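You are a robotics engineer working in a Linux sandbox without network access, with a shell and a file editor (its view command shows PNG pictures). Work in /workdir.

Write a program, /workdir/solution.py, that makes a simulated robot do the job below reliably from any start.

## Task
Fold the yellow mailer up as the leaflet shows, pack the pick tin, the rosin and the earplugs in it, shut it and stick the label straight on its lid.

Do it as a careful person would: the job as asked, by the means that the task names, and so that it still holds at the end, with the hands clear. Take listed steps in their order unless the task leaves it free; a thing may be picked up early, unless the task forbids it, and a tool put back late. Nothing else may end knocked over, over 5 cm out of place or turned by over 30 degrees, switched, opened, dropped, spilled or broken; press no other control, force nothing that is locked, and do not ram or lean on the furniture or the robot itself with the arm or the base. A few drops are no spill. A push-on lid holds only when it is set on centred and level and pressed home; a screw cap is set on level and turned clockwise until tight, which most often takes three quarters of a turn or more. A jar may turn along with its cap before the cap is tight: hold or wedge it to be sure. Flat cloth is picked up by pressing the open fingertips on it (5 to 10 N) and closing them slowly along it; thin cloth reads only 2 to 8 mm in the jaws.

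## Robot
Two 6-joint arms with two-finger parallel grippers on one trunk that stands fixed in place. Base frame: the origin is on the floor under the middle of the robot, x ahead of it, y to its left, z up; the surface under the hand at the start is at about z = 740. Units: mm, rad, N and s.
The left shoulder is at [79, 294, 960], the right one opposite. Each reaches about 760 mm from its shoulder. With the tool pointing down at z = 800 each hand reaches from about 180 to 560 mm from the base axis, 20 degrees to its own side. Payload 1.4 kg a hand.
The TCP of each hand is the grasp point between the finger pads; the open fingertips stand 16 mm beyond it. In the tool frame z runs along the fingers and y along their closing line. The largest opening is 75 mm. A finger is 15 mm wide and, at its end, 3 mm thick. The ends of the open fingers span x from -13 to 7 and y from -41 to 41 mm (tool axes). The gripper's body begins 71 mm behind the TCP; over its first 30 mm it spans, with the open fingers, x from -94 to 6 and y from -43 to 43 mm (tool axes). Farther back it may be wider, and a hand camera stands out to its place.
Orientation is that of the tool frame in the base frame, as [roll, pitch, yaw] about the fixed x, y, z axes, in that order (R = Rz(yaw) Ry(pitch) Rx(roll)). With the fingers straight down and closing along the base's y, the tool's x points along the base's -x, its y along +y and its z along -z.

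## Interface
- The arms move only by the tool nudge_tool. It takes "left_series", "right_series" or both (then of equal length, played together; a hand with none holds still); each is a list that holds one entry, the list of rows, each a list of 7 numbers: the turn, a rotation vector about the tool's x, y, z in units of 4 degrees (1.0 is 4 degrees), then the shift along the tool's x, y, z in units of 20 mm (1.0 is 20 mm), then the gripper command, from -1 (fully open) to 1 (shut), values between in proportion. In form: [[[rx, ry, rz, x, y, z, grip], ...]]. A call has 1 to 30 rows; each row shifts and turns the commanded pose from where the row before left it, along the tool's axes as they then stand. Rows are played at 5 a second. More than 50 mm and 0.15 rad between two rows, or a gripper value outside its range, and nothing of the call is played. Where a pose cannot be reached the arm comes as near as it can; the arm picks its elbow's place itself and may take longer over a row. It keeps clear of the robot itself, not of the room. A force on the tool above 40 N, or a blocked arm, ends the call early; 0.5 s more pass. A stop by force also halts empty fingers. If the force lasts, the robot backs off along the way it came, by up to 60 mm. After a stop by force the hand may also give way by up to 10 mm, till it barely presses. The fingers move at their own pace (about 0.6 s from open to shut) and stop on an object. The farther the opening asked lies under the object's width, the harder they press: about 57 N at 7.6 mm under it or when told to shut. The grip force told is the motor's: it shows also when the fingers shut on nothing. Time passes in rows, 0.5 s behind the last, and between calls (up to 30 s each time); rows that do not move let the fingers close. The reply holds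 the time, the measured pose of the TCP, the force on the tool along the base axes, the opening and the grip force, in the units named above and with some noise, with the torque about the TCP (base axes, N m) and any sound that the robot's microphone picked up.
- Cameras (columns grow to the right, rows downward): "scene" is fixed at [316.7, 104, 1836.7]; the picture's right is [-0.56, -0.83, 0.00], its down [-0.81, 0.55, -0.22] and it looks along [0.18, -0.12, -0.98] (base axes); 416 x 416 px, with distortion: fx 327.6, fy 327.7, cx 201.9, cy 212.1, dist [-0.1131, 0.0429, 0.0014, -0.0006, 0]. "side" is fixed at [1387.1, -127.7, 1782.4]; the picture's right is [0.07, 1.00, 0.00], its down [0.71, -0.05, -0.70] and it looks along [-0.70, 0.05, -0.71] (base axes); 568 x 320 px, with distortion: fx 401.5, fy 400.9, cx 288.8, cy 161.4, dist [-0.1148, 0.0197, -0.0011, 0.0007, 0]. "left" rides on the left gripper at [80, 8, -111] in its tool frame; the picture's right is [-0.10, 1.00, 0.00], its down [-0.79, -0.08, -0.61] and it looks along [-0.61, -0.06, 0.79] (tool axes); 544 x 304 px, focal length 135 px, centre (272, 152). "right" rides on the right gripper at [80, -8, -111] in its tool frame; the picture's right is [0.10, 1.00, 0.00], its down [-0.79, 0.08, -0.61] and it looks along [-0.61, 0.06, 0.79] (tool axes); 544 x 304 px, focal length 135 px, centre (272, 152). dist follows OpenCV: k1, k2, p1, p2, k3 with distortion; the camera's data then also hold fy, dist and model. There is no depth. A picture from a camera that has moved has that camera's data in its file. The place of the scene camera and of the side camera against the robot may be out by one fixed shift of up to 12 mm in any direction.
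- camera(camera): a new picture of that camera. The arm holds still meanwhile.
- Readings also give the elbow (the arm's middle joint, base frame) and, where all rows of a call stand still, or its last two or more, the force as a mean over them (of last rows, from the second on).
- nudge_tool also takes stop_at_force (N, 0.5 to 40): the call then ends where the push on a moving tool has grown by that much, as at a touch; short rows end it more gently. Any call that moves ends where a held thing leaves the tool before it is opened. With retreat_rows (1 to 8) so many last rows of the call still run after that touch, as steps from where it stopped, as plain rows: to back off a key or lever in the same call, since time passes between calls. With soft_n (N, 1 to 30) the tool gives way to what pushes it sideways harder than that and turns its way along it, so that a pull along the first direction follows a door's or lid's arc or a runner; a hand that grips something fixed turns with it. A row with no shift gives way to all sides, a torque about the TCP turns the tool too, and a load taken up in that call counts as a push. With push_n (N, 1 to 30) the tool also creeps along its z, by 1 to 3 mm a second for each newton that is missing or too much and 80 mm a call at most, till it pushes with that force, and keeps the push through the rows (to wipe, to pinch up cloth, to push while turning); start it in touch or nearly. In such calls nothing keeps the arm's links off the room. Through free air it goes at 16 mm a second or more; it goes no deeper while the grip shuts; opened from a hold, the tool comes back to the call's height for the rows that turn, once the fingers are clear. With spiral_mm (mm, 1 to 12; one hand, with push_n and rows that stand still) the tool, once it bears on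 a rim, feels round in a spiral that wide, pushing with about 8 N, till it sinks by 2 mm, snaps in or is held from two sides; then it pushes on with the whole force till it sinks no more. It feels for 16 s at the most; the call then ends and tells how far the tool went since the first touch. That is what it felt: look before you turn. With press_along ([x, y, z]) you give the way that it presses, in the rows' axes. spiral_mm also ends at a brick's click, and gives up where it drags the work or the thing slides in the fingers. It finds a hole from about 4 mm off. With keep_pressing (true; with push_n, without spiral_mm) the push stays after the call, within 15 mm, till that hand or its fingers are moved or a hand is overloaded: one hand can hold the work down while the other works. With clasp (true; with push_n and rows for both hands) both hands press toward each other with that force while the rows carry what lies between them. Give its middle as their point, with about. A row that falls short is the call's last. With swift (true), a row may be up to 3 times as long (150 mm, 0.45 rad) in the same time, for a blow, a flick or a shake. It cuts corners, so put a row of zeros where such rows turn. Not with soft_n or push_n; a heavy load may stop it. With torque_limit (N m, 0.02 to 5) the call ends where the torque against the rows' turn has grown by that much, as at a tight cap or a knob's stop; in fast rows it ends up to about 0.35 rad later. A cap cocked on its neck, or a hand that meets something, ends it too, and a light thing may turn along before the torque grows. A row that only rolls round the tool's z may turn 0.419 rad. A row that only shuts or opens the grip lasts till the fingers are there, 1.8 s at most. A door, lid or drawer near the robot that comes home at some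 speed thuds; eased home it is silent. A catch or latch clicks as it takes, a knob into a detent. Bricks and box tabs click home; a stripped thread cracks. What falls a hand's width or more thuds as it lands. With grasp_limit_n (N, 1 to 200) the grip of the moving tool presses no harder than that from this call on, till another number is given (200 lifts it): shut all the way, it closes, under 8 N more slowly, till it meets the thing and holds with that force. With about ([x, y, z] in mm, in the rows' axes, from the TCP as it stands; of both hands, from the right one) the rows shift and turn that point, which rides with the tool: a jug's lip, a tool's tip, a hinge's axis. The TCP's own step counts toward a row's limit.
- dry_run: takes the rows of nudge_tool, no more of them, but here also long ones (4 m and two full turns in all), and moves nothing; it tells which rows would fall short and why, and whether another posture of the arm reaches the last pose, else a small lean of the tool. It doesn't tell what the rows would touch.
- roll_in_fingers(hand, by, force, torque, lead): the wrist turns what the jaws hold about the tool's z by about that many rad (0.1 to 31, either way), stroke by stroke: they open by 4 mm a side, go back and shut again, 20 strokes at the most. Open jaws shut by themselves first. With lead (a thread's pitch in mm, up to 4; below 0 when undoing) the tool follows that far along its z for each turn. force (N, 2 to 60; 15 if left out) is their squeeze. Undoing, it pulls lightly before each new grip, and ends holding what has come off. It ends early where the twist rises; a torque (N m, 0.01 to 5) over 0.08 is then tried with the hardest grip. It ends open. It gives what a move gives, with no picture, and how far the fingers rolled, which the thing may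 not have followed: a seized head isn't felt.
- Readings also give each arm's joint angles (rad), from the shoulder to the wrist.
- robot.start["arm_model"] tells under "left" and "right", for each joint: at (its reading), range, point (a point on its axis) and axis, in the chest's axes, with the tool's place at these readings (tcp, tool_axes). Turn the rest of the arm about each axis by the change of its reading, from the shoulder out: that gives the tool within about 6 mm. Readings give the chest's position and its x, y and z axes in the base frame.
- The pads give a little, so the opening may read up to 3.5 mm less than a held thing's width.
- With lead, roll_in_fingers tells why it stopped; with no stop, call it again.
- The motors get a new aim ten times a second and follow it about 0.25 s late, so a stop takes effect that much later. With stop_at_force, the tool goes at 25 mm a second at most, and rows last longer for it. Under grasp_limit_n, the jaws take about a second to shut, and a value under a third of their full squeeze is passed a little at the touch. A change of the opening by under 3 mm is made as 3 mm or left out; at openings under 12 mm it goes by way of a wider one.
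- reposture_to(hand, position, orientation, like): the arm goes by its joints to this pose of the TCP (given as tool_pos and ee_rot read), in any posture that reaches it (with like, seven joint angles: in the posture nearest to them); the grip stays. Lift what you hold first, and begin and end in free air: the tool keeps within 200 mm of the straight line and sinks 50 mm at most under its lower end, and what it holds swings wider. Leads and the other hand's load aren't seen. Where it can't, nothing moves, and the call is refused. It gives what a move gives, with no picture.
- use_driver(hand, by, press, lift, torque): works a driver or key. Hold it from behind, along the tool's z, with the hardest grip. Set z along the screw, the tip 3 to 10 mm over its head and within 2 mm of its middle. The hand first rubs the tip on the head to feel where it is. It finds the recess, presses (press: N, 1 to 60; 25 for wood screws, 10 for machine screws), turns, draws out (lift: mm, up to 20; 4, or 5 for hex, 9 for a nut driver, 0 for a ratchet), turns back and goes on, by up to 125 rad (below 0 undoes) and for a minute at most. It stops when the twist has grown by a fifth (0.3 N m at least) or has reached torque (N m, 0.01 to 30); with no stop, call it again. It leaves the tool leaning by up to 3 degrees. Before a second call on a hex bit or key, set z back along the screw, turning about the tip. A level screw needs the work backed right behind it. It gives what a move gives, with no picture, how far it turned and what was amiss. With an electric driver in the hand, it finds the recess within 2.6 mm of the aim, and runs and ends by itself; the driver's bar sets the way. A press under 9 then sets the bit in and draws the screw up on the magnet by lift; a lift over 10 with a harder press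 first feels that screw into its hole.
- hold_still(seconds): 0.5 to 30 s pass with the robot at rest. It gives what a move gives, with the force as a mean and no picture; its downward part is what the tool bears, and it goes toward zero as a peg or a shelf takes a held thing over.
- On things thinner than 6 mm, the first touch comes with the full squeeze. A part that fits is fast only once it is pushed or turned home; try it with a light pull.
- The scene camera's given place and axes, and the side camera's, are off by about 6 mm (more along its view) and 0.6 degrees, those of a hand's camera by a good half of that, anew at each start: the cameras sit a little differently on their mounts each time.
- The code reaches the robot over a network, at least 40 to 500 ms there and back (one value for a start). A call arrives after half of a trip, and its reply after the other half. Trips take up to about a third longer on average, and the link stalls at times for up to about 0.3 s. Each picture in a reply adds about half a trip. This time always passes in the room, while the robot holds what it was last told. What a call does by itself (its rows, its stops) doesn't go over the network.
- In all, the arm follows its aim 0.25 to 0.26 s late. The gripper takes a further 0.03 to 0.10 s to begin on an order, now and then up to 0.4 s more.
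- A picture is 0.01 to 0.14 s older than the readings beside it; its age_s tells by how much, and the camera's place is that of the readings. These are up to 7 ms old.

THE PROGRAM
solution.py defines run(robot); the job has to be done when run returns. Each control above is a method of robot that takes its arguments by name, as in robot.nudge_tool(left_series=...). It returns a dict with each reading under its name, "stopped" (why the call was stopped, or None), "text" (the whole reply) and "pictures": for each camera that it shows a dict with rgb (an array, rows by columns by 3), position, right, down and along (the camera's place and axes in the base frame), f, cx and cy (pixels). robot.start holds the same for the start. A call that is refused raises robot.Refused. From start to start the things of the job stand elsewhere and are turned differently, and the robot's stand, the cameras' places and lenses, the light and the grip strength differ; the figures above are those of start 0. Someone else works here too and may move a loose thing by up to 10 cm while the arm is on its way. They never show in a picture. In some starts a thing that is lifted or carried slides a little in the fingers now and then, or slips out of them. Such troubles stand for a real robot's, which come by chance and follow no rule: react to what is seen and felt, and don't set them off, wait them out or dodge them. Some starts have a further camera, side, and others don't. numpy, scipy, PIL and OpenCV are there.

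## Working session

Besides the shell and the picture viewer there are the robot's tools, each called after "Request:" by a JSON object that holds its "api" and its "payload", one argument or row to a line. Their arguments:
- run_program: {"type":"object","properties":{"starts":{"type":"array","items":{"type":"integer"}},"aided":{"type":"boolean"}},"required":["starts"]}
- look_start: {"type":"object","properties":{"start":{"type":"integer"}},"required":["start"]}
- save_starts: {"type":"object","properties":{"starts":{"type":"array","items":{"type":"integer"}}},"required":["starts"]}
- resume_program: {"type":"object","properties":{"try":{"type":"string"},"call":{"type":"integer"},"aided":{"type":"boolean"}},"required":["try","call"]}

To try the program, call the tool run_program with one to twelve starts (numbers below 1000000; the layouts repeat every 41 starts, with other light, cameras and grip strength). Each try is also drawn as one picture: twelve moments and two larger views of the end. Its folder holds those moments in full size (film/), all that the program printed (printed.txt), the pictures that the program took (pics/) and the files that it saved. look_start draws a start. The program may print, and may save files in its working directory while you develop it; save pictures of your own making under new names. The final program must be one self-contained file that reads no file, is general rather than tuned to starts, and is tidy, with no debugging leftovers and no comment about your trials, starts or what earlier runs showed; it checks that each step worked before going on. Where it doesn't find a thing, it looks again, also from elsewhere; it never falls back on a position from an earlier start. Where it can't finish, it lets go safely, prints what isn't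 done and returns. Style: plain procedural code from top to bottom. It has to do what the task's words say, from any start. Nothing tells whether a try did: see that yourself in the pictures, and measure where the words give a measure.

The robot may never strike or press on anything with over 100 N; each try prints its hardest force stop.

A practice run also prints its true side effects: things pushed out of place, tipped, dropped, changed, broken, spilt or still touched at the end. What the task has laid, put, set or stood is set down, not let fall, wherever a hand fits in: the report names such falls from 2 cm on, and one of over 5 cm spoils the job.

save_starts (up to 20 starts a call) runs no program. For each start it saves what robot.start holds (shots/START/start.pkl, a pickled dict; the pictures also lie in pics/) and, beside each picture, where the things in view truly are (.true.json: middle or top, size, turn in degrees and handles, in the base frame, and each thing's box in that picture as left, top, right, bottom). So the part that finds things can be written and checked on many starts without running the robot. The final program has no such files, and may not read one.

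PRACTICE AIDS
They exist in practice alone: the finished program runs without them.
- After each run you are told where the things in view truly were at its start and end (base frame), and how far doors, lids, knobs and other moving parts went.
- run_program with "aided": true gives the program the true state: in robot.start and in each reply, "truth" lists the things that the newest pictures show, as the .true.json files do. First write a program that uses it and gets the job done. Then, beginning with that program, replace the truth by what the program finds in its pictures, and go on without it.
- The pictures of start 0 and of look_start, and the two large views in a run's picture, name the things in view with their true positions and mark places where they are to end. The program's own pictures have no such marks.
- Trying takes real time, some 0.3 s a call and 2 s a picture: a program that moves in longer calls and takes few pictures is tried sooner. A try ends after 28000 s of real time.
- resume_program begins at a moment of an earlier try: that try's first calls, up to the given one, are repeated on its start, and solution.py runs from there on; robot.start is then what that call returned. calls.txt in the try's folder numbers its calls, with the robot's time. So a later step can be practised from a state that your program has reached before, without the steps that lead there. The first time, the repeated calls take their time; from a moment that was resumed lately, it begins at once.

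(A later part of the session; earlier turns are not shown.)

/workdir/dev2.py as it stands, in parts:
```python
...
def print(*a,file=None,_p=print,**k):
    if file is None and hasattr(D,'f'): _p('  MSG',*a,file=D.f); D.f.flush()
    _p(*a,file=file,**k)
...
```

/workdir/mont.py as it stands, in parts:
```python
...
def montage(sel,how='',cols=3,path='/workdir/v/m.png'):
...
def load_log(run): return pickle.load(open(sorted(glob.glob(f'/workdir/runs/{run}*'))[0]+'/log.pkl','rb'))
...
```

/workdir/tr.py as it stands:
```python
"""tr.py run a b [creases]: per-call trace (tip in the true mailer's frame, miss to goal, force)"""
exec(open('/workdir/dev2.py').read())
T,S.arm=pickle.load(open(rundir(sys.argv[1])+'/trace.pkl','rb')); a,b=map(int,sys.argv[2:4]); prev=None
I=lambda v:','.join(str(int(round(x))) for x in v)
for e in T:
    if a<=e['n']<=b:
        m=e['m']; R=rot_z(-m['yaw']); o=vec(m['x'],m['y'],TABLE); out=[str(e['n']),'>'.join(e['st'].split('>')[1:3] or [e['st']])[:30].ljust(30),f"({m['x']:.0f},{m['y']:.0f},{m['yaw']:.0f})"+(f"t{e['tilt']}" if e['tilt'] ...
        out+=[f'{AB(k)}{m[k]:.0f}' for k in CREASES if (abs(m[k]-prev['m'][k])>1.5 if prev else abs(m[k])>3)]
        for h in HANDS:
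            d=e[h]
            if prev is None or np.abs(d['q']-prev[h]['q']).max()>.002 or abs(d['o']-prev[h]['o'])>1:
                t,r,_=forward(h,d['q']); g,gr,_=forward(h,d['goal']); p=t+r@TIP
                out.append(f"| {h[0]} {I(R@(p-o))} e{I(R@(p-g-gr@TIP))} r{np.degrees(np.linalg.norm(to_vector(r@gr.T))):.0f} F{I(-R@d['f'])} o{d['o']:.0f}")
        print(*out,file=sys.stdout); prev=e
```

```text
truly, at the start (base frame, mm): yellow mailer middle [381.0, 3.0, 741.0], turned -114.0 degrees; pick tin middle [319.0, 281.0, 748.0], turned -91.0 degrees; yellow mailer inside top [385.0, 1.0, 743.0], turned -114.0 degrees; rosin middle [517.0, 338.0, 748.0], turned 151.0 degrees; earplugs middle [411.0, 356.0, 748.0], turned -78.0 degrees; label middle [389.0, -394.0, 815.0], turned -94.0 degrees; yellow mailer left front ear middle [345.0, 156.0, 741.0], turned to -0.0 degrees (shut 90.0, open 0.0); yellow mailer left wall top middle [453.0, 168.0, 741.0], turned to 0.0 degrees (shut 90.0, open 0.0); yellow mailer left outer wall middle [437.0, 131.0, 741.0], turned to -0.0 degrees (shut 90.0, open 0.0); yellow mailer left inner wall middle [469.0, 205.0, 741.0], turned to 0.0 degrees (shut 90.0, open 0.0); label feeder middle [427.0, -396.0, 777.0], turned -94.0 degrees; yellow mailer front wall middle [293.0, 41.0, 741.0], turned to 0.0 degrees (shut 90.0, open 0.0); yellow mailer left back ear middle [518.0, 81.0, 741.0], turned to 0.0 degrees (shut 90.0, open 0.0); yellow mailer right inner wall middle [293.0, -200.0, 741.0], turned to 0.0 degrees (shut 90.0, open 0.0); yellow mailer back wall middle [469.0, -36.0, 741.0], turned to -0.0 degrees (shut 90.0, open 0.0); yellow mailer right wall top middle [309.0, -163.0, 741.0], turned to 0.0 degrees (shut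 90.0, open 0.0)
truly, at the end (base frame, mm): yellow mailer middle [382.0, -25.0, 741.0], turned -71.0 degrees; pick tin middle [399.0, -48.0, 751.0], turned 19.0 degrees; yellow mailer inside top [386.0, -24.0, 743.0], turned -71.0 degrees; rosin middle [379.0, 14.0, 751.0], turned -162.0 degrees; earplugs middle [403.0, -40.0, 768.0], turned 17.0 degrees; label middle [389.0, -42.0, 816.0], turned -71.0 degrees; yellow mailer left wall top middle [349.0, 70.0, 816.0], turned to 79.4 degrees (shut 90.0, open 0.0); yellow mailer right wall top middle [414.0, -120.0, 816.0], turned to 82.8 degrees (shut 90.0, open 0.0); yellow mailer left back ear middle [380.0, 80.0, 777.0], turned to 89.5 degrees (shut 90.0, open 0.0); yellow mailer right front ear middle [383.0, -130.0, 777.0], turned to 89.5 degrees (shut 90.0, open 0.0); yellow mailer left outer wall middle [348.0, 73.0, 779.0], turned to 89.7 degrees (shut 90.0, open 0.0); yellow mailer left lid wing middle [353.0, 61.0, 787.0], turned to 92.5 degrees (shut 90.0, open 0.0); yellow mailer left inner wall middle [351.0, 66.0, 780.0], turned to 99.9 degrees (shut 90.0, open 0.0); yellow mailer right outer wall middle [415.0, -123.0, 779.0], turned to 89.7 degrees (shut 90.0, open 0.0); yellow mailer right lid wing middle [413.0, -112.0, 787.0], turned to 89.2 degrees (shut 90.0, open 0.0); yellow mailer right inner wall middle [413.0, -116.0, 780.0], turned to 96.6 degrees (shut 90.0, open 0.0)
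truly, parts that move: yellow mailer left front ear turns from 90 (shut) to 0 (open) degrees: -0 at the start, -1.2 to 144.3 on the way, 89.5 at the end; yellow mailer left wall top turns from 90 (shut) to 0 (open) degrees: 0 at the start, -2.7 to 85 on the way, 79.4 at the end; yellow mailer left outer wall turns from 90 (shut) to 0 (open) degrees: -0 at the start, -0 to 91.1 on the way, 89.7 at the end; yellow mailer left inner wall turns from 90 (shut) to 0 (open) degrees: 0 at the start, 0 to 135.5 on the way, 99.9 at the end; yellow mailer front wall turns from 90 (shut) to 0 (open) degrees: 0 at the start, 0 to 140.2 on the way, 89.4 at the end; yellow mailer left back ear turns from 90 (shut) to 0 (open) degrees: 0 at the start, -12.2 to 147.8 on the way, 89.5 at the end; yellow mailer right inner wall turns from 90 (shut) to 0 (open) degrees: 0 at the start, -0.1 to 139.2 on the way, 96.6 at the end; yellow mailer back wall turns from 90 (shut) to 0 (open) degrees: -0 at the start, -0.1 to 142.5 on the way, 90.9 at the end

start 38: the program ran to its end; ended at 1730 s after 896 calls; force stops 0; side effects: none; picture: runs/087_start38/film.png
truly, at the start (base frame, mm): yellow mailer middle [322.0, -46.0, 741.0], turned -102.0 degrees; pick tin middle [252.0, 276.0, 748.0], turned -114.0 degrees; yellow mailer inside top [326.0, -47.0, 743.0], turned -102.0 degrees; rosin middle [502.0, 336.0, 748.0], turned -148.0 degrees; earplugs middle [364.0, 301.0, 748.0], turned -84.0 degrees; label middle [386.0, -433.0, 815.0], turned -122.0 degrees; yellow mailer front wall middle [229.0, -26.0, 741.0], turned to 0.0 degrees (shut 90.0, open 0.0); yellow mailer right front ear middle [202.0, -149.0, 741.0], turned to -0.0 degrees (shut 90.0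, open 0.0); yellow mailer right outer wall middle [292.0, -183.0, 741.0], turned to -0.0 degrees (shut 90.0, open 0.0); yellow mailer back wall middle [416.0, -67.0, 741.0], turned to -0.0 degrees (shut 90.0, open 0.0); yellow mailer left front ear middle [257.0, 98.0, 741.0], turned to -0.0 degrees (shut 90.0, open 0.0); yellow mailer left inner wall middle [370.0, 169.0, 741.0], turned to 0.0 degrees (shut 90.0, open 0.0); yellow mailer right wall top middle [283.0, -223.0, 741.0], turned to 0.0 degrees (shut 90.0, open 0.0); yellow mailer left outer wall middle [352.0, 91.0, 741.0], turned to -0.0 degrees (shut 90.0, open 0.0); yellow mailer left wall top middle [361.0, 130.0, 741.0], turned to 0.0 degrees (shut 90.0, open 0.0); yellow mailer right back ear middle [387.0, -190.0, 741.0], turned to 0.0 degrees (shut 90.0, open 0.0)
truly, at the end (base frame, mm): yellow mailer middle [374.0, -18.0, 741.0], turned -61.0 degrees; pick tin middle [389.0, -44.0, 751.0], turned -154.0 degrees; yellow mailer inside top [377.0, -16.0, 743.0], turned -61.0 degrees; rosin middle [356.0, 13.0, 751.0], turned -151.0 degrees; earplugs middle [386.0, -35.0, 768.0], turned 25.0 degrees; label middle [381.0, -40.0, 815.0], turned -59.0 degrees; yellow mailer left wall top middle [325.0, 69.0, 816.0], turned to 85.0 degrees (shut 90.0, open 0.0); yellow mailer right wall top middle [423.0, -106.0, 815.0], turned to 93.3 degrees (shut 90.0, open 0.0); yellow mailer left back ear middle [353.0, 85.0, 777.0], turned to 89.5 degrees (shut 90.0, open 0.0); yellow mailer right front ear middle [394.0, -122.0, 777.0], turned to 89.5 degrees (shut 90.0, open 0.0); yellow mailer left outer wall middle [324.0, 72.0, 779.0], turned to 89.7 degrees (shut 90.0, open 0.0); yellow mailer left lid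 wing middle [331.0, 62.0, 786.0], turned to 91.2 degrees (shut 90.0, open 0.0); yellow mailer left inner wall middle [327.0, 66.0, 780.0], turned to 94.4 degrees (shut 90.0, open 0.0); yellow mailer right outer wall middle [424.0, -109.0, 779.0], turned to 89.7 degrees (shut 90.0, open 0.0); yellow mailer right lid wing middle [420.0, -98.0, 786.0], turned to 89.2 degrees (shut 90.0, open 0.0); yellow mailer right inner wall middle [421.0, -103.0, 779.0], turned to 86.1 degrees (shut 90.0, open 0.0)
truly, parts that move: yellow mailer front wall turns from 90 (shut) to 0 (open) degrees: 0 at the start, 0 to 140.7 on the way, 89.4 at the end; yellow mailer right front ear turns from 90 (shut) to 0 (open) degrees: -0 at the start, -24.1 to 139.1 on the way, 89.5 at the end; yellow mailer right outer wall turns from 90 (shut) to 0 (open) degrees: -0 at the start, -0 to 90.4 on the way, 89.7 at the end; yellow mailer back wall turns from 90 (shut) to 0 (open) degrees: -0 at the start, -0 to 142.1 on the way, 91 at the end; yellow mailer left front ear turns from 90 (shut) to 0 (open) degrees: -0 at the start, -1.2 to 149.2 on the way, 89.5 at the end; yellow mailer left inner wall turns from 90 (shut) to 0 (open) degrees: 0 at the start, 0 to 132 on the way, 94.4 at the end; yellow mailer right wall top turns from 90 (shut) to 0 (open) degrees: 0 at the start, -2.5 to 94.1 on the way, 93.3 at the end; yellow mailer left outer wall turns from 90 (shut) to 0 (open) degrees: -0 at the start, -0 to 91.6 on the way, 89.7 at the end
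packing the rosin: the rosin is not in the fingers
shutting the lid: the lid does not go down

start 24: the program ran to its end; ended at 964 s after 520 calls; force stops 0; side effects: none; picture: runs/087_start24/film.png
truly, at the start (base frame, mm): yellow mailer middle [339.0, 45.0, 741.0], turned -113.0 degrees; pick tin middle [237.0, 294.0, 748.0], turned -113.0 degrees; yellow mailer inside top [343.0, 43.0, 743.0], turned -113.0 degrees; rosin middle [444.0, 402.0, 748.0], turned 95.0 degrees; earplugs middle [330.0, 354.0, 748.0], turned -91.0 degrees; label middle [315.0, -372.0, 815.0], turned -68.0 degrees; yellow mailer front wall middle [251.0, 82.0, 741.0], turned to 0.0 degrees (shut 90.0, open 0.0); yellow mailer right front ear middle [203.0, -35.0, 741.0], turned to -0.0 degrees (shut 90.0, open 0.0); yellow mailer right outer wall middle [285.0, -85.0, 741.0], turned to -0.0 degrees (shut 90.0, open 0.0); yellow mailer right wall top middle [269.0, -122.0, 741.0], turned to 0.0 degrees (shut 90.0, open 0.0); yellow mailer back wall middle [428.0, 8.0, 741.0], turned to -0.0 degrees (shut 90.0, open 0.0); yellow mailer right back ear middle [378.0, -108.0, 741.0], turned to 0.0 degrees (shut 90.0, open 0.0); yellow mailer left front ear middle [301.0, 198.0, 741.0], turned to -0.0 degrees (shut 90.0, open 0.0); yellow mailer right inner wall middle [254.0, -158.0, 741.0], turned to 0.0 degrees (shut 90.0, open 0.0); yellow mailer left wall top middle [409.0, 212.0, 741.0], turned to 0.0 degrees (shut 90.0, open 0.0); yellow mailer left inner wall middle [425.0, 248.0, 741.0], turned to 0.0 degrees (shut 90.0, open 0.0)
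truly, at the end (base frame, mm): yellow mailer middle [416.0, 52.0, 741.0], turned -93.0 degrees; pick tin middle [356.0, 414.0, 748.0], turned -121.0 degrees; yellow mailer inside top [420.0, 52.0, 743.0], turned -93.0 degrees; rosin middle [554.0, 398.0, 748.0], turned 92.0 degrees; earplugs middle [462.0, 399.0, 748.0], turned -90.0 degrees; label middle [315.0, -372.0, 815.0], turned -68.0 degrees; yellow mailer right lid wing middle [493.0, -72.0, 870.0], turned to 0.3 degrees (shut 90.0, open 0.0); yellow mailer left lid wing middle [512.0, 166.0, 869.0], turned to -12.4 degrees (shut 90.0, open 0.0); yellow mailer right inner wall middle [404.0, -168.0, 742.0], turned to 0.0 degrees (shut 90.0, open 0.0); yellow mailer left inner wall middle [429.0, 273.0, 741.0], turned to 0.0 degrees (shut 90.0, open 0.0); yellow mailer left wall top middle [426.0, 233.0, 742.0], turned to -0.0 degrees (shut 90.0, open 0.0); yellow mailer right wall top middle [406.0, -128.0, 742.0], turned to -0.0 degrees (shut 90.0, open 0.0); yellow mailer left front ear middle [383.0, 154.0, 781.0], turned to 89.8 degrees (shut 90.0, open 0.0); yellow mailer left back ear middle [461.0, 149.0, 781.0], turned to 92.3 degrees (shut 90.0, open 0.0); yellow mailer right back ear middle [450.0, -52.0, 781.0], turned to 85.4 degrees (shut 90.0, open 0.0); yellow mailer right front ear middle [372.0, -47.0, 781.0], turned to 86.4 degrees (shut 90.0, open 0.0)
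truly, parts that move: yellow mailer front wall turns from 90 (shut) to 0 (open) degrees: 0 at the start, -0.2 to 142.6 on the way, 80.6 at the end; yellow mailer right front ear turns from 90 (shut) to 0 (open) degrees: -0 at the start, -23.8 to 145.4 on the way, 86.4 at the end; yellow mailer right outer wall turns from 90 (shut) to 0 (open) degrees: -0 at the start, -0 to 0.6 on the way, 0 at the end; yellow mailer right wall top turns from 90 (shut) to 0 (open) degrees: 0 at the start, -0.1 to 0.2 on the way, -0 at the end; yellow mailer back wall turns from 90 (shut) to 0 (open) degrees: -0 at the start, -0.5 to 140.9 on the way, 79.4 at the end; yellow mailer right back ear turns from 90 (shut) to 0 (open) degrees: 0 at the start, -1.1 to 143.8 on the way, 85.4 at the end; yellow mailer left front ear turns from 90 (shut) to 0 (open) degrees: -0 at the start, -1.2 to 150.8 on the way, 89.8 at the end; yellow mailer right inner wall turns from 90 (shut) to 0 (open) degrees: 0 at the start, 0 to 0.2 on the way, 0 at the end

start 11: the program ran to its end; ended at 1493 s after 788 calls; force stops 0; side effects: none; picture: runs/087_start11/film.png
truly, at the start (base frame, mm): yellow mailer middle [324.0, -109.0, 741.0], turned -107.0 degrees; pick tin middle [279.0, 236.0, 748.0], turned -55.0 degrees; yellow mailer inside top [327.0, -110.0, 743.0], turned -107.0 degrees; rosin middle [473.0, 308.0, 748.0], turned 14.0 degrees; earplugs middle [389.0, 202.0, 748.0], turned -101.0 degrees; label middle [360.0, -515.0, 815.0], turned -63.0 degrees; yellow mailer left front ear middle [271.0, 40.0, 741.0], turned to -0.0 degrees (shut 90.0, open 0.0); yellow mailer left wall top middle [377.0, 64.0, 741.0], turned to 0.0 degrees (shut 90.0, open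 0.0); yellow mailer left inner wall middle [389.0, 102.0, 741.0], turned to 0.0 degrees (shut 90.0, open 0.0); yellow mailer left outer wall middle [365.0, 25.0, 741.0], turned to -0.0 degrees (shut 90.0, open 0.0); yellow mailer right outer wall middle [282.0, -243.0, 741.0], turned to -0.0 degrees (shut 90.0, open 0.0); yellow mailer front wall middle [232.0, -80.0, 741.0], turned to 0.0 degrees (shut 90.0, open 0.0); yellow mailer right front ear middle [196.0, -201.0, 741.0], turned to -0.0 degrees (shut 90.0, open 0.0); yellow mailer back wall middle [415.0, -137.0, 741.0], turned to -0.0 degrees (shut 90.0, open 0.0); yellow mailer left back ear middle [452.0, -16.0, 741.0], turned to 0.0 degrees (shut 90.0, open 0.0); yellow mailer right back ear middle [377.0, -258.0, 741.0], turned to 0.0 degrees (shut 90.0, open 0.0)
truly, at the end (base frame, mm): yellow mailer middle [374.0, -19.0, 741.0], turned -68.0 degrees; pick tin middle [390.0, -43.0, 751.0], turned 21.0 degrees; yellow mailer inside top [378.0, -18.0, 743.0], turned -68.0 degrees; rosin middle [368.0, 21.0, 751.0], turned 21.0 degrees; earplugs middle [384.0, -40.0, 768.0], turned -159.0 degrees; label middle [380.0, -45.0, 815.0], turned -69.0 degrees; yellow mailer right wall top middle [412.0, -112.0, 815.0], turned to 93.5 degrees (shut 90.0, open 0.0); yellow mailer left wall top middle [337.0, 74.0, 816.0], turned to 79.2 degrees (shut 90.0, open 0.0); yellow mailer left back ear middle [367.0, 86.0, 777.0], turned to 89.5 degrees (shut 90.0, open 0.0); yellow mailer right outer wall middle [413.0, -115.0, 779.0], turned to 89.7 degrees (shut 90.0, open 0.0); yellow mailer right lid wing middle [410.0, -103.0, 786.0], turned to 92.6 degrees (shut 90.0, open 0.0); yellow mailer left outer wall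 middle [336.0, 77.0, 779.0], turned to 89.7 degrees (shut 90.0, open 0.0); yellow mailer right inner wall middle [410.0, -109.0, 779.0], turned to 86.0 degrees (shut 90.0, open 0.0); yellow mailer left lid wing middle [342.0, 66.0, 786.0], turned to 90.9 degrees (shut 90.0, open 0.0); yellow mailer left inner wall middle [338.0, 70.0, 780.0], turned to 100.2 degrees (shut 90.0, open 0.0); yellow mailer right back ear middle [441.0, -100.0, 777.0], turned to 89.5 degrees (shut 90.0, open 0.0)
truly, parts that move: yellow mailer left front ear turns from 90 (shut) to 0 (open) degrees: -0 at the start, -1.2 to 144.6 on the way, 89.5 at the end; yellow mailer left wall top turns from 90 (shut) to 0 (open) degrees: 0 at the start, -2.7 to 79.6 on the way, 79.2 at the end; yellow mailer left inner wall turns from 90 (shut) to 0 (open) degrees: 0 at the start, 0 to 130.3 on the way, 100.2 at the end; yellow mailer left outer wall turns from 90 (shut) to 0 (open) degrees: -0 at the start, -0 to 91.1 on the way, 89.7 at the end; yellow mailer right outer wall turns from 90 (shut) to 0 (open) degrees: -0 at the start, -5.5 to 90.4 on the way, 89.7 at the end; yellow mailer front wall turns from 90 (shut) to 0 (open) degrees: 0 at the start, 0 to 141.5 on the way, 89.4 at the end; yellow mailer right front ear turns from 90 (shut) to 0 (open) degrees: -0 at the start, -22.8 to 147.6 on the way, 89.5 at the end; yellow mailer back wall turns from 90 (shut) to 0 (open) degrees: -0 at the start, -0 to 141.8 on the way, 90.8 at the end
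```

```bash
cd /workdir; python o2.py 087 fold_ears 3 24 | cut -c1-900; python o2.py 087 shut_box | sed 's/rosin \[.*label \[/label [/' | cut -c1-700
```

```text
## 24 
@357 left back ear (381,67,3.2)  [0.6 0.7 LW+6] (381,67,3.2) back66 LBE92 [0.7 y-3 LW+6] 
@397 right back ear (382,66,3.2) back62 RBE85 [0.5 0.7 LW+6] 
@418 left front ear (406,67,0.2)  [0.6 LW+6] (406,67,0.2) LFE90 [0.6 y-3 LW+6] 
@452 right front ear (406,67,0.2) RFE86 [0.6 LW+6] 
@468 straightening back (406,67,0.2) back81 [0.7 y-3 LW+6] @481  (406,67,0.2)  [0.7 y-3 LW+6] @494  (406,67,0.2)  [0.8 y-3 LW+6] @507  (406,67,0.2)  [0.7 y-3 LW+6] FAILED GiveUp('straightening the back wall') fold_ears:25>achieve:78>achieve:93 end call 520 t 964 real 1150 cpu 48 
## 3 
@274 left back ear (397,-0,2.0)  [0.8 LBE-6] (397,-0,2.0) back65 LBE88 [0.7] 
@306 right back ear (397,-0,2.0) RBE88 [0.8] 
@322 left front ear (397,-0,2.0) front81 LFE86 [0.8] 
@339 right front ear (397,-0,2.0) RFE88 [0.8] 
@356 straightening back (397,-0,2.0) back82 [0.8] 
@369 left side (397,1,2.0) LI55 [0.8] @395  (397,1,2.0) LI35 LO48 [0.7] @417  ! 462 a79>fold_side:417>latch:406 stopped in row 4 (left hand): the held thing left the tool; the commanded pose is now the  click, click (398,-3,4.0) front88 back87 LFE90 LO90 LI101 LR78 [0.7 front-6 LR-18 LI-21] @472  (403,-3,5.0) LR92 LI87 [0.8 LR-7] @523  (409,-2,5.0)  [0.8] @574  (415,-1,4.0)  [0.7 LO-6] @625  (421,0,4.0)  [0.8 LR-11] @676  (427,1,4.0)  [0.8 LR-31 LI-6] FAILED GiveUp('folding the left side') fold_sides:30>achieve:78>achieve:93 end call 727 t 1476 real 2168 cpu 49 
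## 1 
@625 left wing (395,24,3.6) LW87 [0.8 LBE-9 LI-7 RR-13] 
@649 right wing (395,23,4.6) RW88 [0.8 LBE-9 LI-7 RR-13] 
@670 shutting lid (405,19,8.6) lid91 tuck88 [0.9 lid-6 tuck+8 LBE-9 LI-8 RR-12] label [-78.0, -378.0, 75.0] yaw -20.0 tilt 0 
@717 sticking label on (384,-22,21.6)  [0.9 tuck+8 LBE-9 LI-8 RR-12] (383,-22,21.6)  [0.9 tuck+8 LBE-9 LI-8 RR-12] label [-1.0, -22.0, 75.0] yaw 0.0 tilt 2 end call 776 t 1511 real 2040 cpu 47 
## 11 
@634 left wing (392,-5,0.5) LW91 [0.9 y+3 LR+11 LI-11] 
@657 right wing (391,-5,0.5) RW93 [0.9 x+3 LR+11 LI-11] 
@681 shutting lid (405,-4,4.5) lid91 tuck88 [0.9 x+4 y+4 lid-6 tuck+8 LR+11 LI-11] label [-91.0, -512.0, 75.0] yaw 21.0 tilt 0 
@728 sticking label on (381,-26,20.5)  [0.9 x+5 tuck+8 LR+11 LI-11] (381,-26,20.5)  [0.9 x+4 tuck+8 LR+11 LI-11] label [-4.0, -26.0, 75.0] yaw -1.0 tilt 2 end call 788 t 1493 real 2044 cpu 47 
## 14 
@658 left wing (404,-6,2.7) LW87 [0.9 y+3 LFE-7 LR+8 LI-10 RR+8 RI-8] @680  (404,-6,2.7) LW93 [0.9 LFE-7 LR+8 LI-10 RR+8 RI-8] 
@703 right wing (402,-7,2.7) RW89 [0.8 y+3 LFE-7 LR+8 LI-10 RR+8 RI-8] 
@725 shutting lid (407,-8,4.7) lid91 tuck88 [0.9 x+3 y+4 tuck+8 LFE-7 LR+8 LI-10 RR+8 RI-9] label [-41.0, -458.0, 75.0] yaw -6.0 tilt 0 
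@770 sticking label on (388,-21,16.7)  [0.9 x+3 y+3 tuck+8 LFE-7 LR+8 LI-10 RR+8 RI-9] (382,-29,21.7)  [0.9 y+3 tuck+8 LFE-7 LR+8 LI-10 RR+8 RI-9] (381,-29,21.7)  [0.9 x+3 y+4 tuck+8 LFE-7 LR+8 LI-10 RR+8 RI-9] label [-2.0, -24.0, 75.0] yaw -1.0 tilt 2 end call 846 t 1712 real 2300 cpu 50 
## 19 
@702 left wing (389,9,1.3) LW90 [0.8 front-13 LI-7 RI-10] 
@724 right wing (384,8,1.3) RW91 [0.8 front-12 LI-7 RI-10] 
@747 shutting lid (372,4,4.3) lid91 tuck88 [0.9 y+3 tuck+8 LI-7 RI-10] label [-51.0, -344.0, 75.0] yaw 6.0 tilt 0 
@794 sticking label on (383,-26,23.3)  [0.8 tuck+8 LI-7 RI-10] (383,-26,22.3) tuck92 [0.9 LI-7 RI-10] label [-6.0, -16.0, 79.0] yaw 0.0 tilt 1 end call 857 t 1641 real 2202 cpu 52 
## 24 FAILED GiveUp('straightening the back wall') fold_ears:25>achieve:78>achieve:93 end call 520 t 964 real 1150 cpu 48
## 26 
@725 left wing (384,10,2.1) LW90 [0.8 RI-11] 
@749 right wing (382,10,2.1) RW90 [0.9 RI-11] 
@772 shutting lid (385,3,6.1) lid91 tuck88 [0.9 x+3 tuck+8 RI-11] label [34.0, -307.0, 75.0] yaw -34.0 tilt 0 
@819 sticking label on (378,-28,25.1)  [0.8 tuck+8 RI-11] (385,-24,25.1)  [0.8 tuck+8 RI-11] label [-16.0, -22.0, 75.0] yaw -1.0 tilt 2 end call 885 t 1626 real 2282 cpu 75 
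## 3 FAILED GiveUp('folding the left side') fold_sides:30>achieve:78>achieve:93 end call 727 t 1476 real 2168 cpu 49
## 30 
@597 left wing (398,-2,3.1) LW93 [0.8 LR+10 LI-11 RR+7 RI-10] 
@618 right wing (396,-3,4.1) RW89 [0.7 LR+10 LI-11 RR+7 RI-10] 
@641 shutting lid (384,-6,7.1) lid91 tuck88 [0.8 x+3 y+3 lid-6 tuck+8 LR+10 LI-11 RR+7 RI-10] label [-36.0, -386.0, 75.0] yaw -10.0 tilt 0 
@688 sticking label on (383,-26,20.1)  [0.8 y+3 tuck+8 LR+11 LI-11 RR+7 RI-10] (383,-25,20.1) lid82 tuck97 [0.7 LR+11 LI-11 RR+7 RI-10] 
@751 pressing lid home (383,-25,20.1)  [0.7 LR+11 LI-11 RR+7 RI-10] @762  (383,-25,20.1) lid90 tuck90 [0.8 y+3 tuck+6 LR+11 LI-11 RR+7 RI-10] label [1.0, -18.0, 76.0] yaw 0.0 tilt 1 end call 773 t 1454 real 1977 cpu 53 
## 38 
@689 left wing (384,10,-0.7) LW92 [0.8 LI-7 RFE-7 RR-8] 
@710 right wing (385,9,0.3) RW87 [0.8 LI-7 RFE-7 RR-8] 
@732 shutting lid MSG shutting the lid: the lid does not go down (343,36,7.3) lid23 tuck66 [0.5 0.7 front+6 LBE-6 LW-50 RW-55 RO+8 RR-87 RI-34] @782  (343,36,7.3)  [0.7 x+4 y+4 LBE-6 LW-50 RW-55 RO+8 RR-87 RI-34] (382,33,13.3) lid91 tuck88 [0.7 x+5 yaw+2 lid-7 tuck+8 LBE-6 RO+8 RR-86 RI-34] label [-111.0, -464.0, 75.0] yaw -47.0 tilt 0 
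@834 sticking label on (380,-27,27.3)  [0.7 y-3 tuck+8 LBE-6 RO+8 RR-86 RI-34] (381,-29,27.3)  [0.8 y-3 front+7 back-8 tuck+8 LBE-6 RO+8 RR-86 RI-34] label [-5.0, -23.0, 75.0] yaw 2.0 tilt 2 end call 896 t 1729 real 2308 cpu 81 
## 4 
@686 left wing (399,16,2.3) LW90 [0.8 RBE-12] 
@711 right wing (398,16,2.3) RW86 [0.8 RBE-12] 
@736 shutting lid MSG shutting the lid: the tuck flap has slipped (410,93,-18.7) lid27 tuck46 [0.6 0.6 lid+12 tuck-20 LFE+20 LBE-11 LR-13 LI-10 RFE-9 RBE-11 RW-102 RR-40 RI-10] @782  (410,93,-18.7)  [0.7 x+3 tuck-9 LFE+20 LBE-11 LR-13 LI-10 RFE-9 RBE-11 RW-102 RR-40 RI-10] MSG shutting the lid: the tuck flap has slipped (448,71,-18.7) lid36 tuck50 [0.6 tuck-17 LFE+20 LBE-11 LR-13 LI-11 RFE-9 RBE-11 RW-103 RR-40 RI-10] @830  (448,71,-18.7)  [0.7 LFE+20 LBE-11 LR-13 LI-11 RFE-9 RBE-11 RW-103 RR-40 RI-10] MSG shutting the lid: the fingers missed the card (449,87,-23.7) lid27 tuck45 [0.7 LFE+20 LBE-11 LR-13 LI-11 RFE-9 RBE-11 RW-102 RR-40 RI-10] @852  (449,87,-23.7)  [0.7 LFE+20 LBE-11 LR-13 LI-
## 5 
@652 left wing (394,-3,2.7) LW89 [0.8 LBE-7 LI-8] 
@674 right wing (394,-3,2.7) RW88 [0.8 LBE-7 LI-8] 
@694 shutting lid (397,-10,5.7) lid91 tuck88 [0.9 x+3 lid-6 tuck+8 LBE-7 LI-8] label [-72.0, -457.0, 75.0] yaw 7.0 tilt 0 
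@738 sticking label on (388,-20,15.7)  [0.9 x+4 lid-6 tuck+8 LBE-7 LI-8] (383,-23,18.7)  [0.9 x+3 tuck+8 LBE-7 LI-8] (383,-23,18.7)  [0.8 tuck+8 LBE-7 LI-8] label [-6.0, -24.0, 75.0] yaw 0.0 tilt 2 end call 814 t 1520 real 2020 cpu 49 
## 8 
@685 left wing (397,-3,2.0) LW90 [0.8 front-9 LFE-6 LI-10 RBE-7 RI-13] 
@709 right wing (395,-2,2.0) RW86 [0.7 front-10 LFE-6 LI-10 RBE-7 RI-13] 
@731 shutting lid MSG shutting the lid: the tuck flap has slipped (430,-2,11.0) lid32 tuck40 [0.6 y+3 lid+36 tuck-163 LFE-6 LI-10 RBE-7 RI-13] @771  MSG shutting the lid: the fingers missed the card (427,36,18.0)  [0.7 y+4 lid+35 tuck-162 LFE-6 LI-10 RBE-7 RI-13] @786  MSG shutting the lid: the fingers missed the card (408,66,37.0)  [0.6 y+3 tuck-162 LFE-6 LI-10 RBE-7 RI-13] @802  MSG shutting the lid: the right hand cannot reach [519.  16. 912.] (408,66,37.0)  [0.7 y+4 tuck-162 LFE-6 LI-10 RBE-7 RI-13] FAILED GiveUp('shutting the lid') shut_box:45>achieve:78>achieve:93 end call 809 t 1649 real 2141 cpu 50 
```

```bash
cd /workdir && python tr.py 087_start4 755 782 | cut -c1-190; python tr.py 087_start8 750 771 | cut -c1-190;  python tr.py 087_start38 755 778 | cut -c1-190
```

```text
755 shut_lid:92>fold_tuck:66       (404,11,10)t2z4 front90 back90 lid23 tuck80 LFE90 LBE90 LW90 LO90 LR86 LI93 RFE90 RBE90 RW86 RO90 RR92 RI87 | l 26,8,187 e-4,1,-6 r2 F-1,0,-2 o75 | r -24,-
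756 shut_lid:92>fold_tuck:66       (404,11,10)t2z4 | l 27,9,190 e-4,2,-3 r1 F-1,1,0 o75
757 shut_lid:92>fold_tuck:66       (404,11,10)t2z4 | l 28,9,192 e-2,2,-1 r1 F-2,0,-1 o75
758 shut_lid:92>fold_tuck:67       (404,11,10)t2z4 | l 25,6,188 e3,-1,3 r1 F-2,1,-5 o55 | r -25,-54,174 e-7,0,-3 r3 F2,1,-5 o3
760 shut_lid:92>fold_tuck:69       (417,18,16) lid30 tuck57 | l 14,4,183 e5,2,-1 r1 F-1,1,-4 o55 | r -33,-58,170 e-7,0,-9 r4 F3,0,-2 o22
761 shut_lid:92>fold_tuck:70       (416,17,16) tuck54 | l 16,6,182 e6,3,-3 r1 F-1,-1,-3 o55 | r -49,-114,167 e-6,0,-10 r5 F-1,1,2 o22
762 shut_lid:92>fold_tuck:71       (416,17,16) | r -74,-202,163 e-2,1,3 r4 F1,0,2 o75
764 shut_lid:92>fold_tuck:73       (416,17,16) lid37 tuck47 | l 16,9,174 e6,7,-8 r3 F-1,-1,-5 o55
765 shut_lid:92>fold_tuck:73       (416,17,16) lid42 | l 10,9,166 e-2,7,-12 r3 F1,0,-5 o55
766 shut_lid:92>fold_tuck:73       (418,17,16) lid45 | l 4,10,162 e-5,7,-12 r3 F2,0,-5 o50
767 shut_lid:92>fold_tuck:73       (423,17,17) lid48 | l -1,10,158 e-5,6,-11 r3 F0,0,-5 o46
768 shut_lid:92>fold_tuck:73       (426,18,16) | l -3,10,155 e-4,6,-13 r3 F3,-1,-4 o46 | r -83,-201,163 e-1,1,3 r4 F1,0,1 o75
770 withdraw:72                    (426,18,16) | l 1,10,154 e4,1,-1 r1 F2,0,-3 o60
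771 withdraw:74                    (425,19,16) lid27 RW87 | l 5,40,193 e0,-1,-2 r1 F2,-1,2 o60
772 withdraw:72                    (425,19,16)
773 attempt:79><lambda             (411,93,-19) lid39 | l -26,134,165 e2,-6,5 r1 F-2,1,-2 o75 | r 86,-278,164 e0,0,1 r0 F-1,-1,1 o75
774 attempt:79><lambda             (411,93,-19) | r 110,-268,160 e0,0,0 r4 F0,1,0 o75
778 attempt:79><lambda             (410,93,-19) lid27 | l -91,145,193 e0,1,3 r1 F-2,0,1 o75 | r 111,-268,160 e0,0,0 r4 F2,1,0 o75
779 attempt:79><lambda             (410,93,-19) | r 62,-310,196 e-1,1,6 r4 F1,0,1 o75
750 shut_lid:92>fold_tuck:66       (411,-10,9)t4z7 front90 back90 lid32 tuck70 LFE90 LBE90 LW90 LO90 LR83 LI97 RFE90 RBE90 RW88 RO90 RR84 RI95 | l 23,8,183 e-2,-1,-10 r2 F-2,1,0 o74 | r -41,
751 shut_lid:92>fold_tuck:66       (411,-10,9)t4z7 | l 23,8,190 e-2,0,-3 r1 F0,-1,0 o74
752 shut_lid:92>fold_tuck:67       (427,-12,8)t5z9 lid39 tuck62 | l 4,12,177 e3,0,-7 r1 F-2,1,-3 o55 | r -53,-43,167 e-7,2,-10 r5 F2,-1,-3 o2
754 shut_lid:92>fold_tuck:69       (430,-1,11) lid36 tuck47 | l 1,2,177 e4,0,-8 r1 F-2,1,-3 o55 | r -41,-60,170 e-8,1,-10 r5 F3,0,-1 o22
755 shut_lid:92>fold_tuck:70       (429,-3,11) | l 1,5,175 e3,1,-10 r1 F-1,1,-2 o55 | r -53,-116,166 e-8,2,-11 r6 F-1,0,0 o22
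756 shut_lid:92>fold_tuck:71       (429,-3,11) | r -64,-208,163 e-1,1,3 r4 F-1,0,0 o75
758 shut_lid:92>fold_tuck:73       (429,-3,11) lid39 | l 3,8,172 e4,5,-11 r2 F0,0,-4 o55 | r -64,-207,163 e-2,1,3 r4 F-1,0,0 o75
759 shut_lid:92>fold_tuck:73       (429,-3,11) lid46 tuck44 | l -4,8,160 e-4,5,-18 r3 F1,-2,-4 o56 | r -65,-208,163 e-2,1,3 r4 F-1,0,0 o75
760 shut_lid:92>fold_tuck:73       (430,-3,11) lid49 tuck41 | l -5,10,156 e-3,6,-18 r3 F1,-1,-4 o50 | r -66,-207,163 e-3,2,3 r4 F-1,0,0 o75
761 shut_lid:92>fold_tuck:73       (430,-3,11) lid51 | l -5,10,152 e-4,6,-17 r4 F2,0,-5 o46
762 shut_lid:92>fold_tuck:73       (430,-3,11) | l -6,10,150 e-5,6,-18 r4 F3,0,-3 o46
764 withdraw:72                    (430,-3,11) | l -4,10,148 e2,1,-2 r0 F1,0,-2 o60 | r -66,-207,163 e-3,2,3 r4 F-1,0,0 o75
765 withdraw:74                    (430,-2,11) lid32 | l -2,38,187 e1,-3,-3 r1 F0,0,1 o60
766 withdraw:72                    (430,-2,11) | l -2,38,187 e1,-3,-3 r1 F0,0,1 o60
767 attempt:79><lambda             (430,-2,11) | l 40,211,156 e-1,-3,-4 r2 F1,0,-1 o75
768 attempt:79><lambda             (430,-2,11) | l 39,211,155 e-2,-3,-5 r2 F0,0,-1 o75 | r -42,-206,160 e-1,2,0 r4 F3,0,0 o75
755 shut_lid:92>fold_tuck:69       (386,7,4) front90 back90 lid8 tuck97 LFE90 LBE90 LW91 LO90 LR85 LI94 RFE90 RBE90 RW87 RO90 RR94 RI86 | l 26,3,185 e2,1,0 r1 F-1,1,-3 o55 | r -6,-63,180 e-1
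756 shut_lid:92>fold_tuck:70       (386,7,4) | r -20,-120,176 e-3,1,0 r0 F0,0,1 o22
757 shut_lid:92>fold_tuck:71       (386,7,4) | l 25,3,184 e2,2,-1 r1 F-1,0,-4 o55 | r -14,-215,161 e-1,0,1 r0 F2,1,2 o75
759 shut_lid:92>fold_tuck:73       (386,7,4) tuck106 | l 25,6,176 e1,4,-6 r1 F2,0,-2 o55 | r -14,-215,161 e0,0,1 r0 F0,1,1 o75
760 shut_lid:92>fold_tuck:73       (386,7,4) tuck116 | l 24,7,164 e-1,5,-14 r2 F0,1,-3 o55 | r -13,-214,162 e0,0,2 r0 F0,0,2 o75
761 shut_lid:92>fold_tuck:73       (386,7,4) tuck121 | l 25,7,161 e1,6,-12 r2 F1,-1,-3 o50 | r -13,-214,163 e1,0,3 r1 F1,0,2 o75
762 shut_lid:92>fold_tuck:73       (386,7,4) lid5 tuck130 | l 28,8,156 e3,6,-13 r2 F0,0,-3 o46 | r -13,-214,163 e0,1,3 r1 F-1,0,1 o75
763 shut_lid:92>fold_tuck:73       (386,7,4) | l 27,7,153 e2,6,-15 r2 F0,1,-3 o46
765 shut_lid:93                    (373,8,5) lid39 tuck138 RW88 | l -6,0,115 e12,0,9 r3 F-1,-2,-4 o46
766 shut_lid:95                    (373,8,5) lid45 | l -10,0,107 e10,0,9 r3 F-1,-1,-4 o46
767 shut_lid:95                    (374,7,4) lid49 | l -11,0,103 e11,-1,10 r4 F1,-2,-8 o46
768 shut_lid:95                    (374,7,4) | l -11,0,102 e10,-1,10 r4 F1,-2,-7 o46
770 withdraw:72                    (375,8,4) tuck124 | l -16,-1,98 e-4,0,-5 r1 F1,0,-6 o61
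771 withdraw:74                    (344,39,5)t2z3 lid30 tuck116 | l -9,3,127 e-2,3,-5 r0 F-2,2,0 o63
772 withdraw:72                    (344,39,5)t2z3
773 attempt:79><lambda             (343,36,7) lid23 tuck66 | l 50,181,156 e-2,0,-4 r0 F1,0,1 o75 | r 16,-246,163 e1,0,1 r0 F1,-1,1 o75
774 attempt:79><lambda             (343,36,7) | r -2,-245,160 e1,0,0 r0 F-2,1,1 o75
778 attempt:79><lambda             (343,36,7) | l -4,216,191 e0,2,1 r0 F0,1,2 o75
```

```bash
cd /workdir && python tr.py 087_start4 737 755 | cut -c1-170; python tr.py 087_start8 736 750 | cut -c1-170; python - <<'E'
import sys; sys.argv=['x']
exec(open('mont.py').read())
L=load_log('087_start8'); a=[e for e in L if 745<e['n']<772]; L=load_log('087_start38'); b=[e for e in L if 750<e['n']<772]
print([(e['n'],e['cam']) for e in a+b]); montage(a[:3]+b[-3:])
E
```

```text
737 shut_lid:92>fold_tuck:60       (398,16,2) front89 back90 LFE90 LBE90 LW90 LO90 LR86 LI93 RFE90 RBE90 RW86 RO90 RR92 RI87 | l 10,217,159 e-2,2,-1 r2 F-2,-1,0 o75 | r 6
738 shut_lid:92>fold_tuck:60       (398,16,2) | r 61,-94,236 e-3,5,-10 r4 F-3,1,1 o45
739 shut_lid:92>fold_tuck:60       (398,16,2) | r 59,-95,236 e-5,4,-9 r4 F-2,1,0 o45
740 shut_lid:92>fold_tuck:60       (398,16,2) | r 61,-98,236 e-3,1,-10 r4 F-1,0,-1 o45
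741 shut_lid:92>fold_tuck:60       (398,16,2) | r 63,-98,236 e-1,1,-10 r4 F3,-1,0 o45
742 shut_lid:92>fold_tuck:60       (398,16,2) | r 61,-58,227 e-3,4,-10 r4 F3,-1,0 o45
743 shut_lid:92>fold_tuck:60       (396,14,3) | r 64,-57,227 e-2,4,-10 r4 F1,0,0 o2
744 shut_lid:92>fold_tuck:61       (397,14,3) lid2 tuck10 | r 46,-58,225 e-1,3,-11 r5 F-2,1,-4 o2
745 shut_lid:92>fold_tuck:61       (396,13,4) lid6 tuck25 | r 28,-58,221 e-2,2,-9 r4 F2,1,-5 o2
746 shut_lid:92>fold_tuck:61       (395,12,5) lid9 tuck40 | r 14,-58,211 e-1,1,-8 r4 F2,1,-7 o2
747 shut_lid:92>fold_tuck:61       (397,12,7) lid13 tuck52 | l 30,219,159 e-2,2,-1 r1 F-1,0,0 o75 | r -5,-58,200 e-5,0,-6 r4 F1,1,-6 o2
748 shut_lid:92>fold_tuck:61       (398,12,7) lid15 tuck68 | r -12,-58,188 e-5,-1,-4 r4 F0,1,-6 o2
749 shut_lid:92>fold_tuck:61       (403,11,9)t2z4 lid22 tuck80 | l 32,221,159 e-2,2,-1 r1 F-1,0,0 o75 | r -22,-53,175 e-6,1,-2 r3 F3,1,-7 o3
750 shut_lid:92>fold_tuck:61       (403,11,10)t2z4 | l 36,219,159 e-2,2,-1 r2 F-1,1,0 o75 | r -24,-54,175 e-7,0,-2 r3 F1,0,-6 o3
751 shut_lid:92>fold_tuck:61       (403,11,10)t2z4 | r -23,-54,176 e-6,0,-1 r3 F2,0,-6 o3
753 shut_lid:92>fold_tuck:64       (403,11,10)t2z4 | l 26,8,212 e0,1,-5 r2 F1,-2,1 o75
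754 shut_lid:92>fold_tuck:65       (403,11,10)t2z4 | l 30,7,188 e-1,0,-5 r2 F-1,1,-1 o75 | r -23,-54,175 e-6,0,-2 r3 F1,0,-6 o3
755 shut_lid:92>fold_tuck:66       (404,11,10)t2z4 | l 26,8,187 e-4,1,-6 r2 F-1,0,-2 o75 | r -24,-54,175 e-6,0,-2 r3 F2,0,-6 o3
736 shut_lid:92>fold_tuck:60       (395,-2,2) front89 back90 LFE90 LBE90 LW90 LO90 LR83 LI97 RFE90 RBE90 RW86 RO90 RR84 RI95 | l 8,213,156 e0,-3,-4 r1 F-1,0,0 o74 | r 60,
737 shut_lid:92>fold_tuck:60       (395,-2,2) | r 55,-55,229 e-5,5,-9 r4 F-2,1,0 o45
738 shut_lid:92>fold_tuck:60       (392,-3,2) lid1 tuck-3 | r 58,-54,229 e-5,6,-9 r4 F-2,1,0 o2
739 shut_lid:92>fold_tuck:61       (393,-4,3) lid5 tuck7 | l 14,215,156 e0,-3,-4 r1 F-1,0,0 o74 | r 38,-54,226 e-4,5,-10 r5 F-2,1,-3 o2
740 shut_lid:92>fold_tuck:61       (393,-5,4) lid10 tuck20 | r 20,-54,220 e-5,5,-9 r5 F0,2,-3 o2
741 shut_lid:92>fold_tuck:61       (395,-5,5) lid13 tuck33 | r 3,-55,211 e-4,3,-8 r5 F1,1,-6 o2
742 shut_lid:92>fold_tuck:61       (397,-6,6) lid17 tuck47 | r -13,-54,199 e-6,2,-8 r5 F1,1,-5 o2
743 shut_lid:92>fold_tuck:61       (399,-6,7) lid20 tuck63 | r -21,-55,186 e-4,0,-6 r5 F1,0,-5 o2
744 shut_lid:92>fold_tuck:61       (410,-10,9)t3z7 lid30 tuck71 RW88 | r -39,-46,172 e-8,2,-5 r4 F1,-1,-4 o3
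745 shut_lid:92>fold_tuck:61       (411,-10,9)t3z7 | r -41,-46,172 e-9,2,-5 r4 F2,-1,-5 o3
746 shut_lid:92>fold_tuck:61       (411,-10,9)t4z7 | r -41,-46,172 e-9,2,-5 r4 F2,-1,-5 o3
748 shut_lid:92>fold_tuck:64       (411,-10,9)t4z7 | l 21,4,214 e1,-4,-4 r1 F2,-1,1 o74 | r -41,-46,171 e-9,2,-6 r4 F2,-1,-4 o3
749 shut_lid:92>fold_tuck:65       (411,-10,9)t4z7 | l 24,6,185 e-1,-2,-8 r2 F0,0,0 o74
750 shut_lid:92>fold_tuck:66       (411,-10,9)t4z7 | l 23,8,183 e-2,-1,-10 r2 F-2,1,0 o74 | r -41,-46,171 e-9,2,-6 r4 F2,-1,-5 o3
[(747, 'left'), (753, 'left'), (757, 'right'), (763, 'right'), (769, 'left'), (770, 'right'), (771, 'scene'), (754, 'left'), (758, 'right'), (764, 'right'), (769, 'right')]
```

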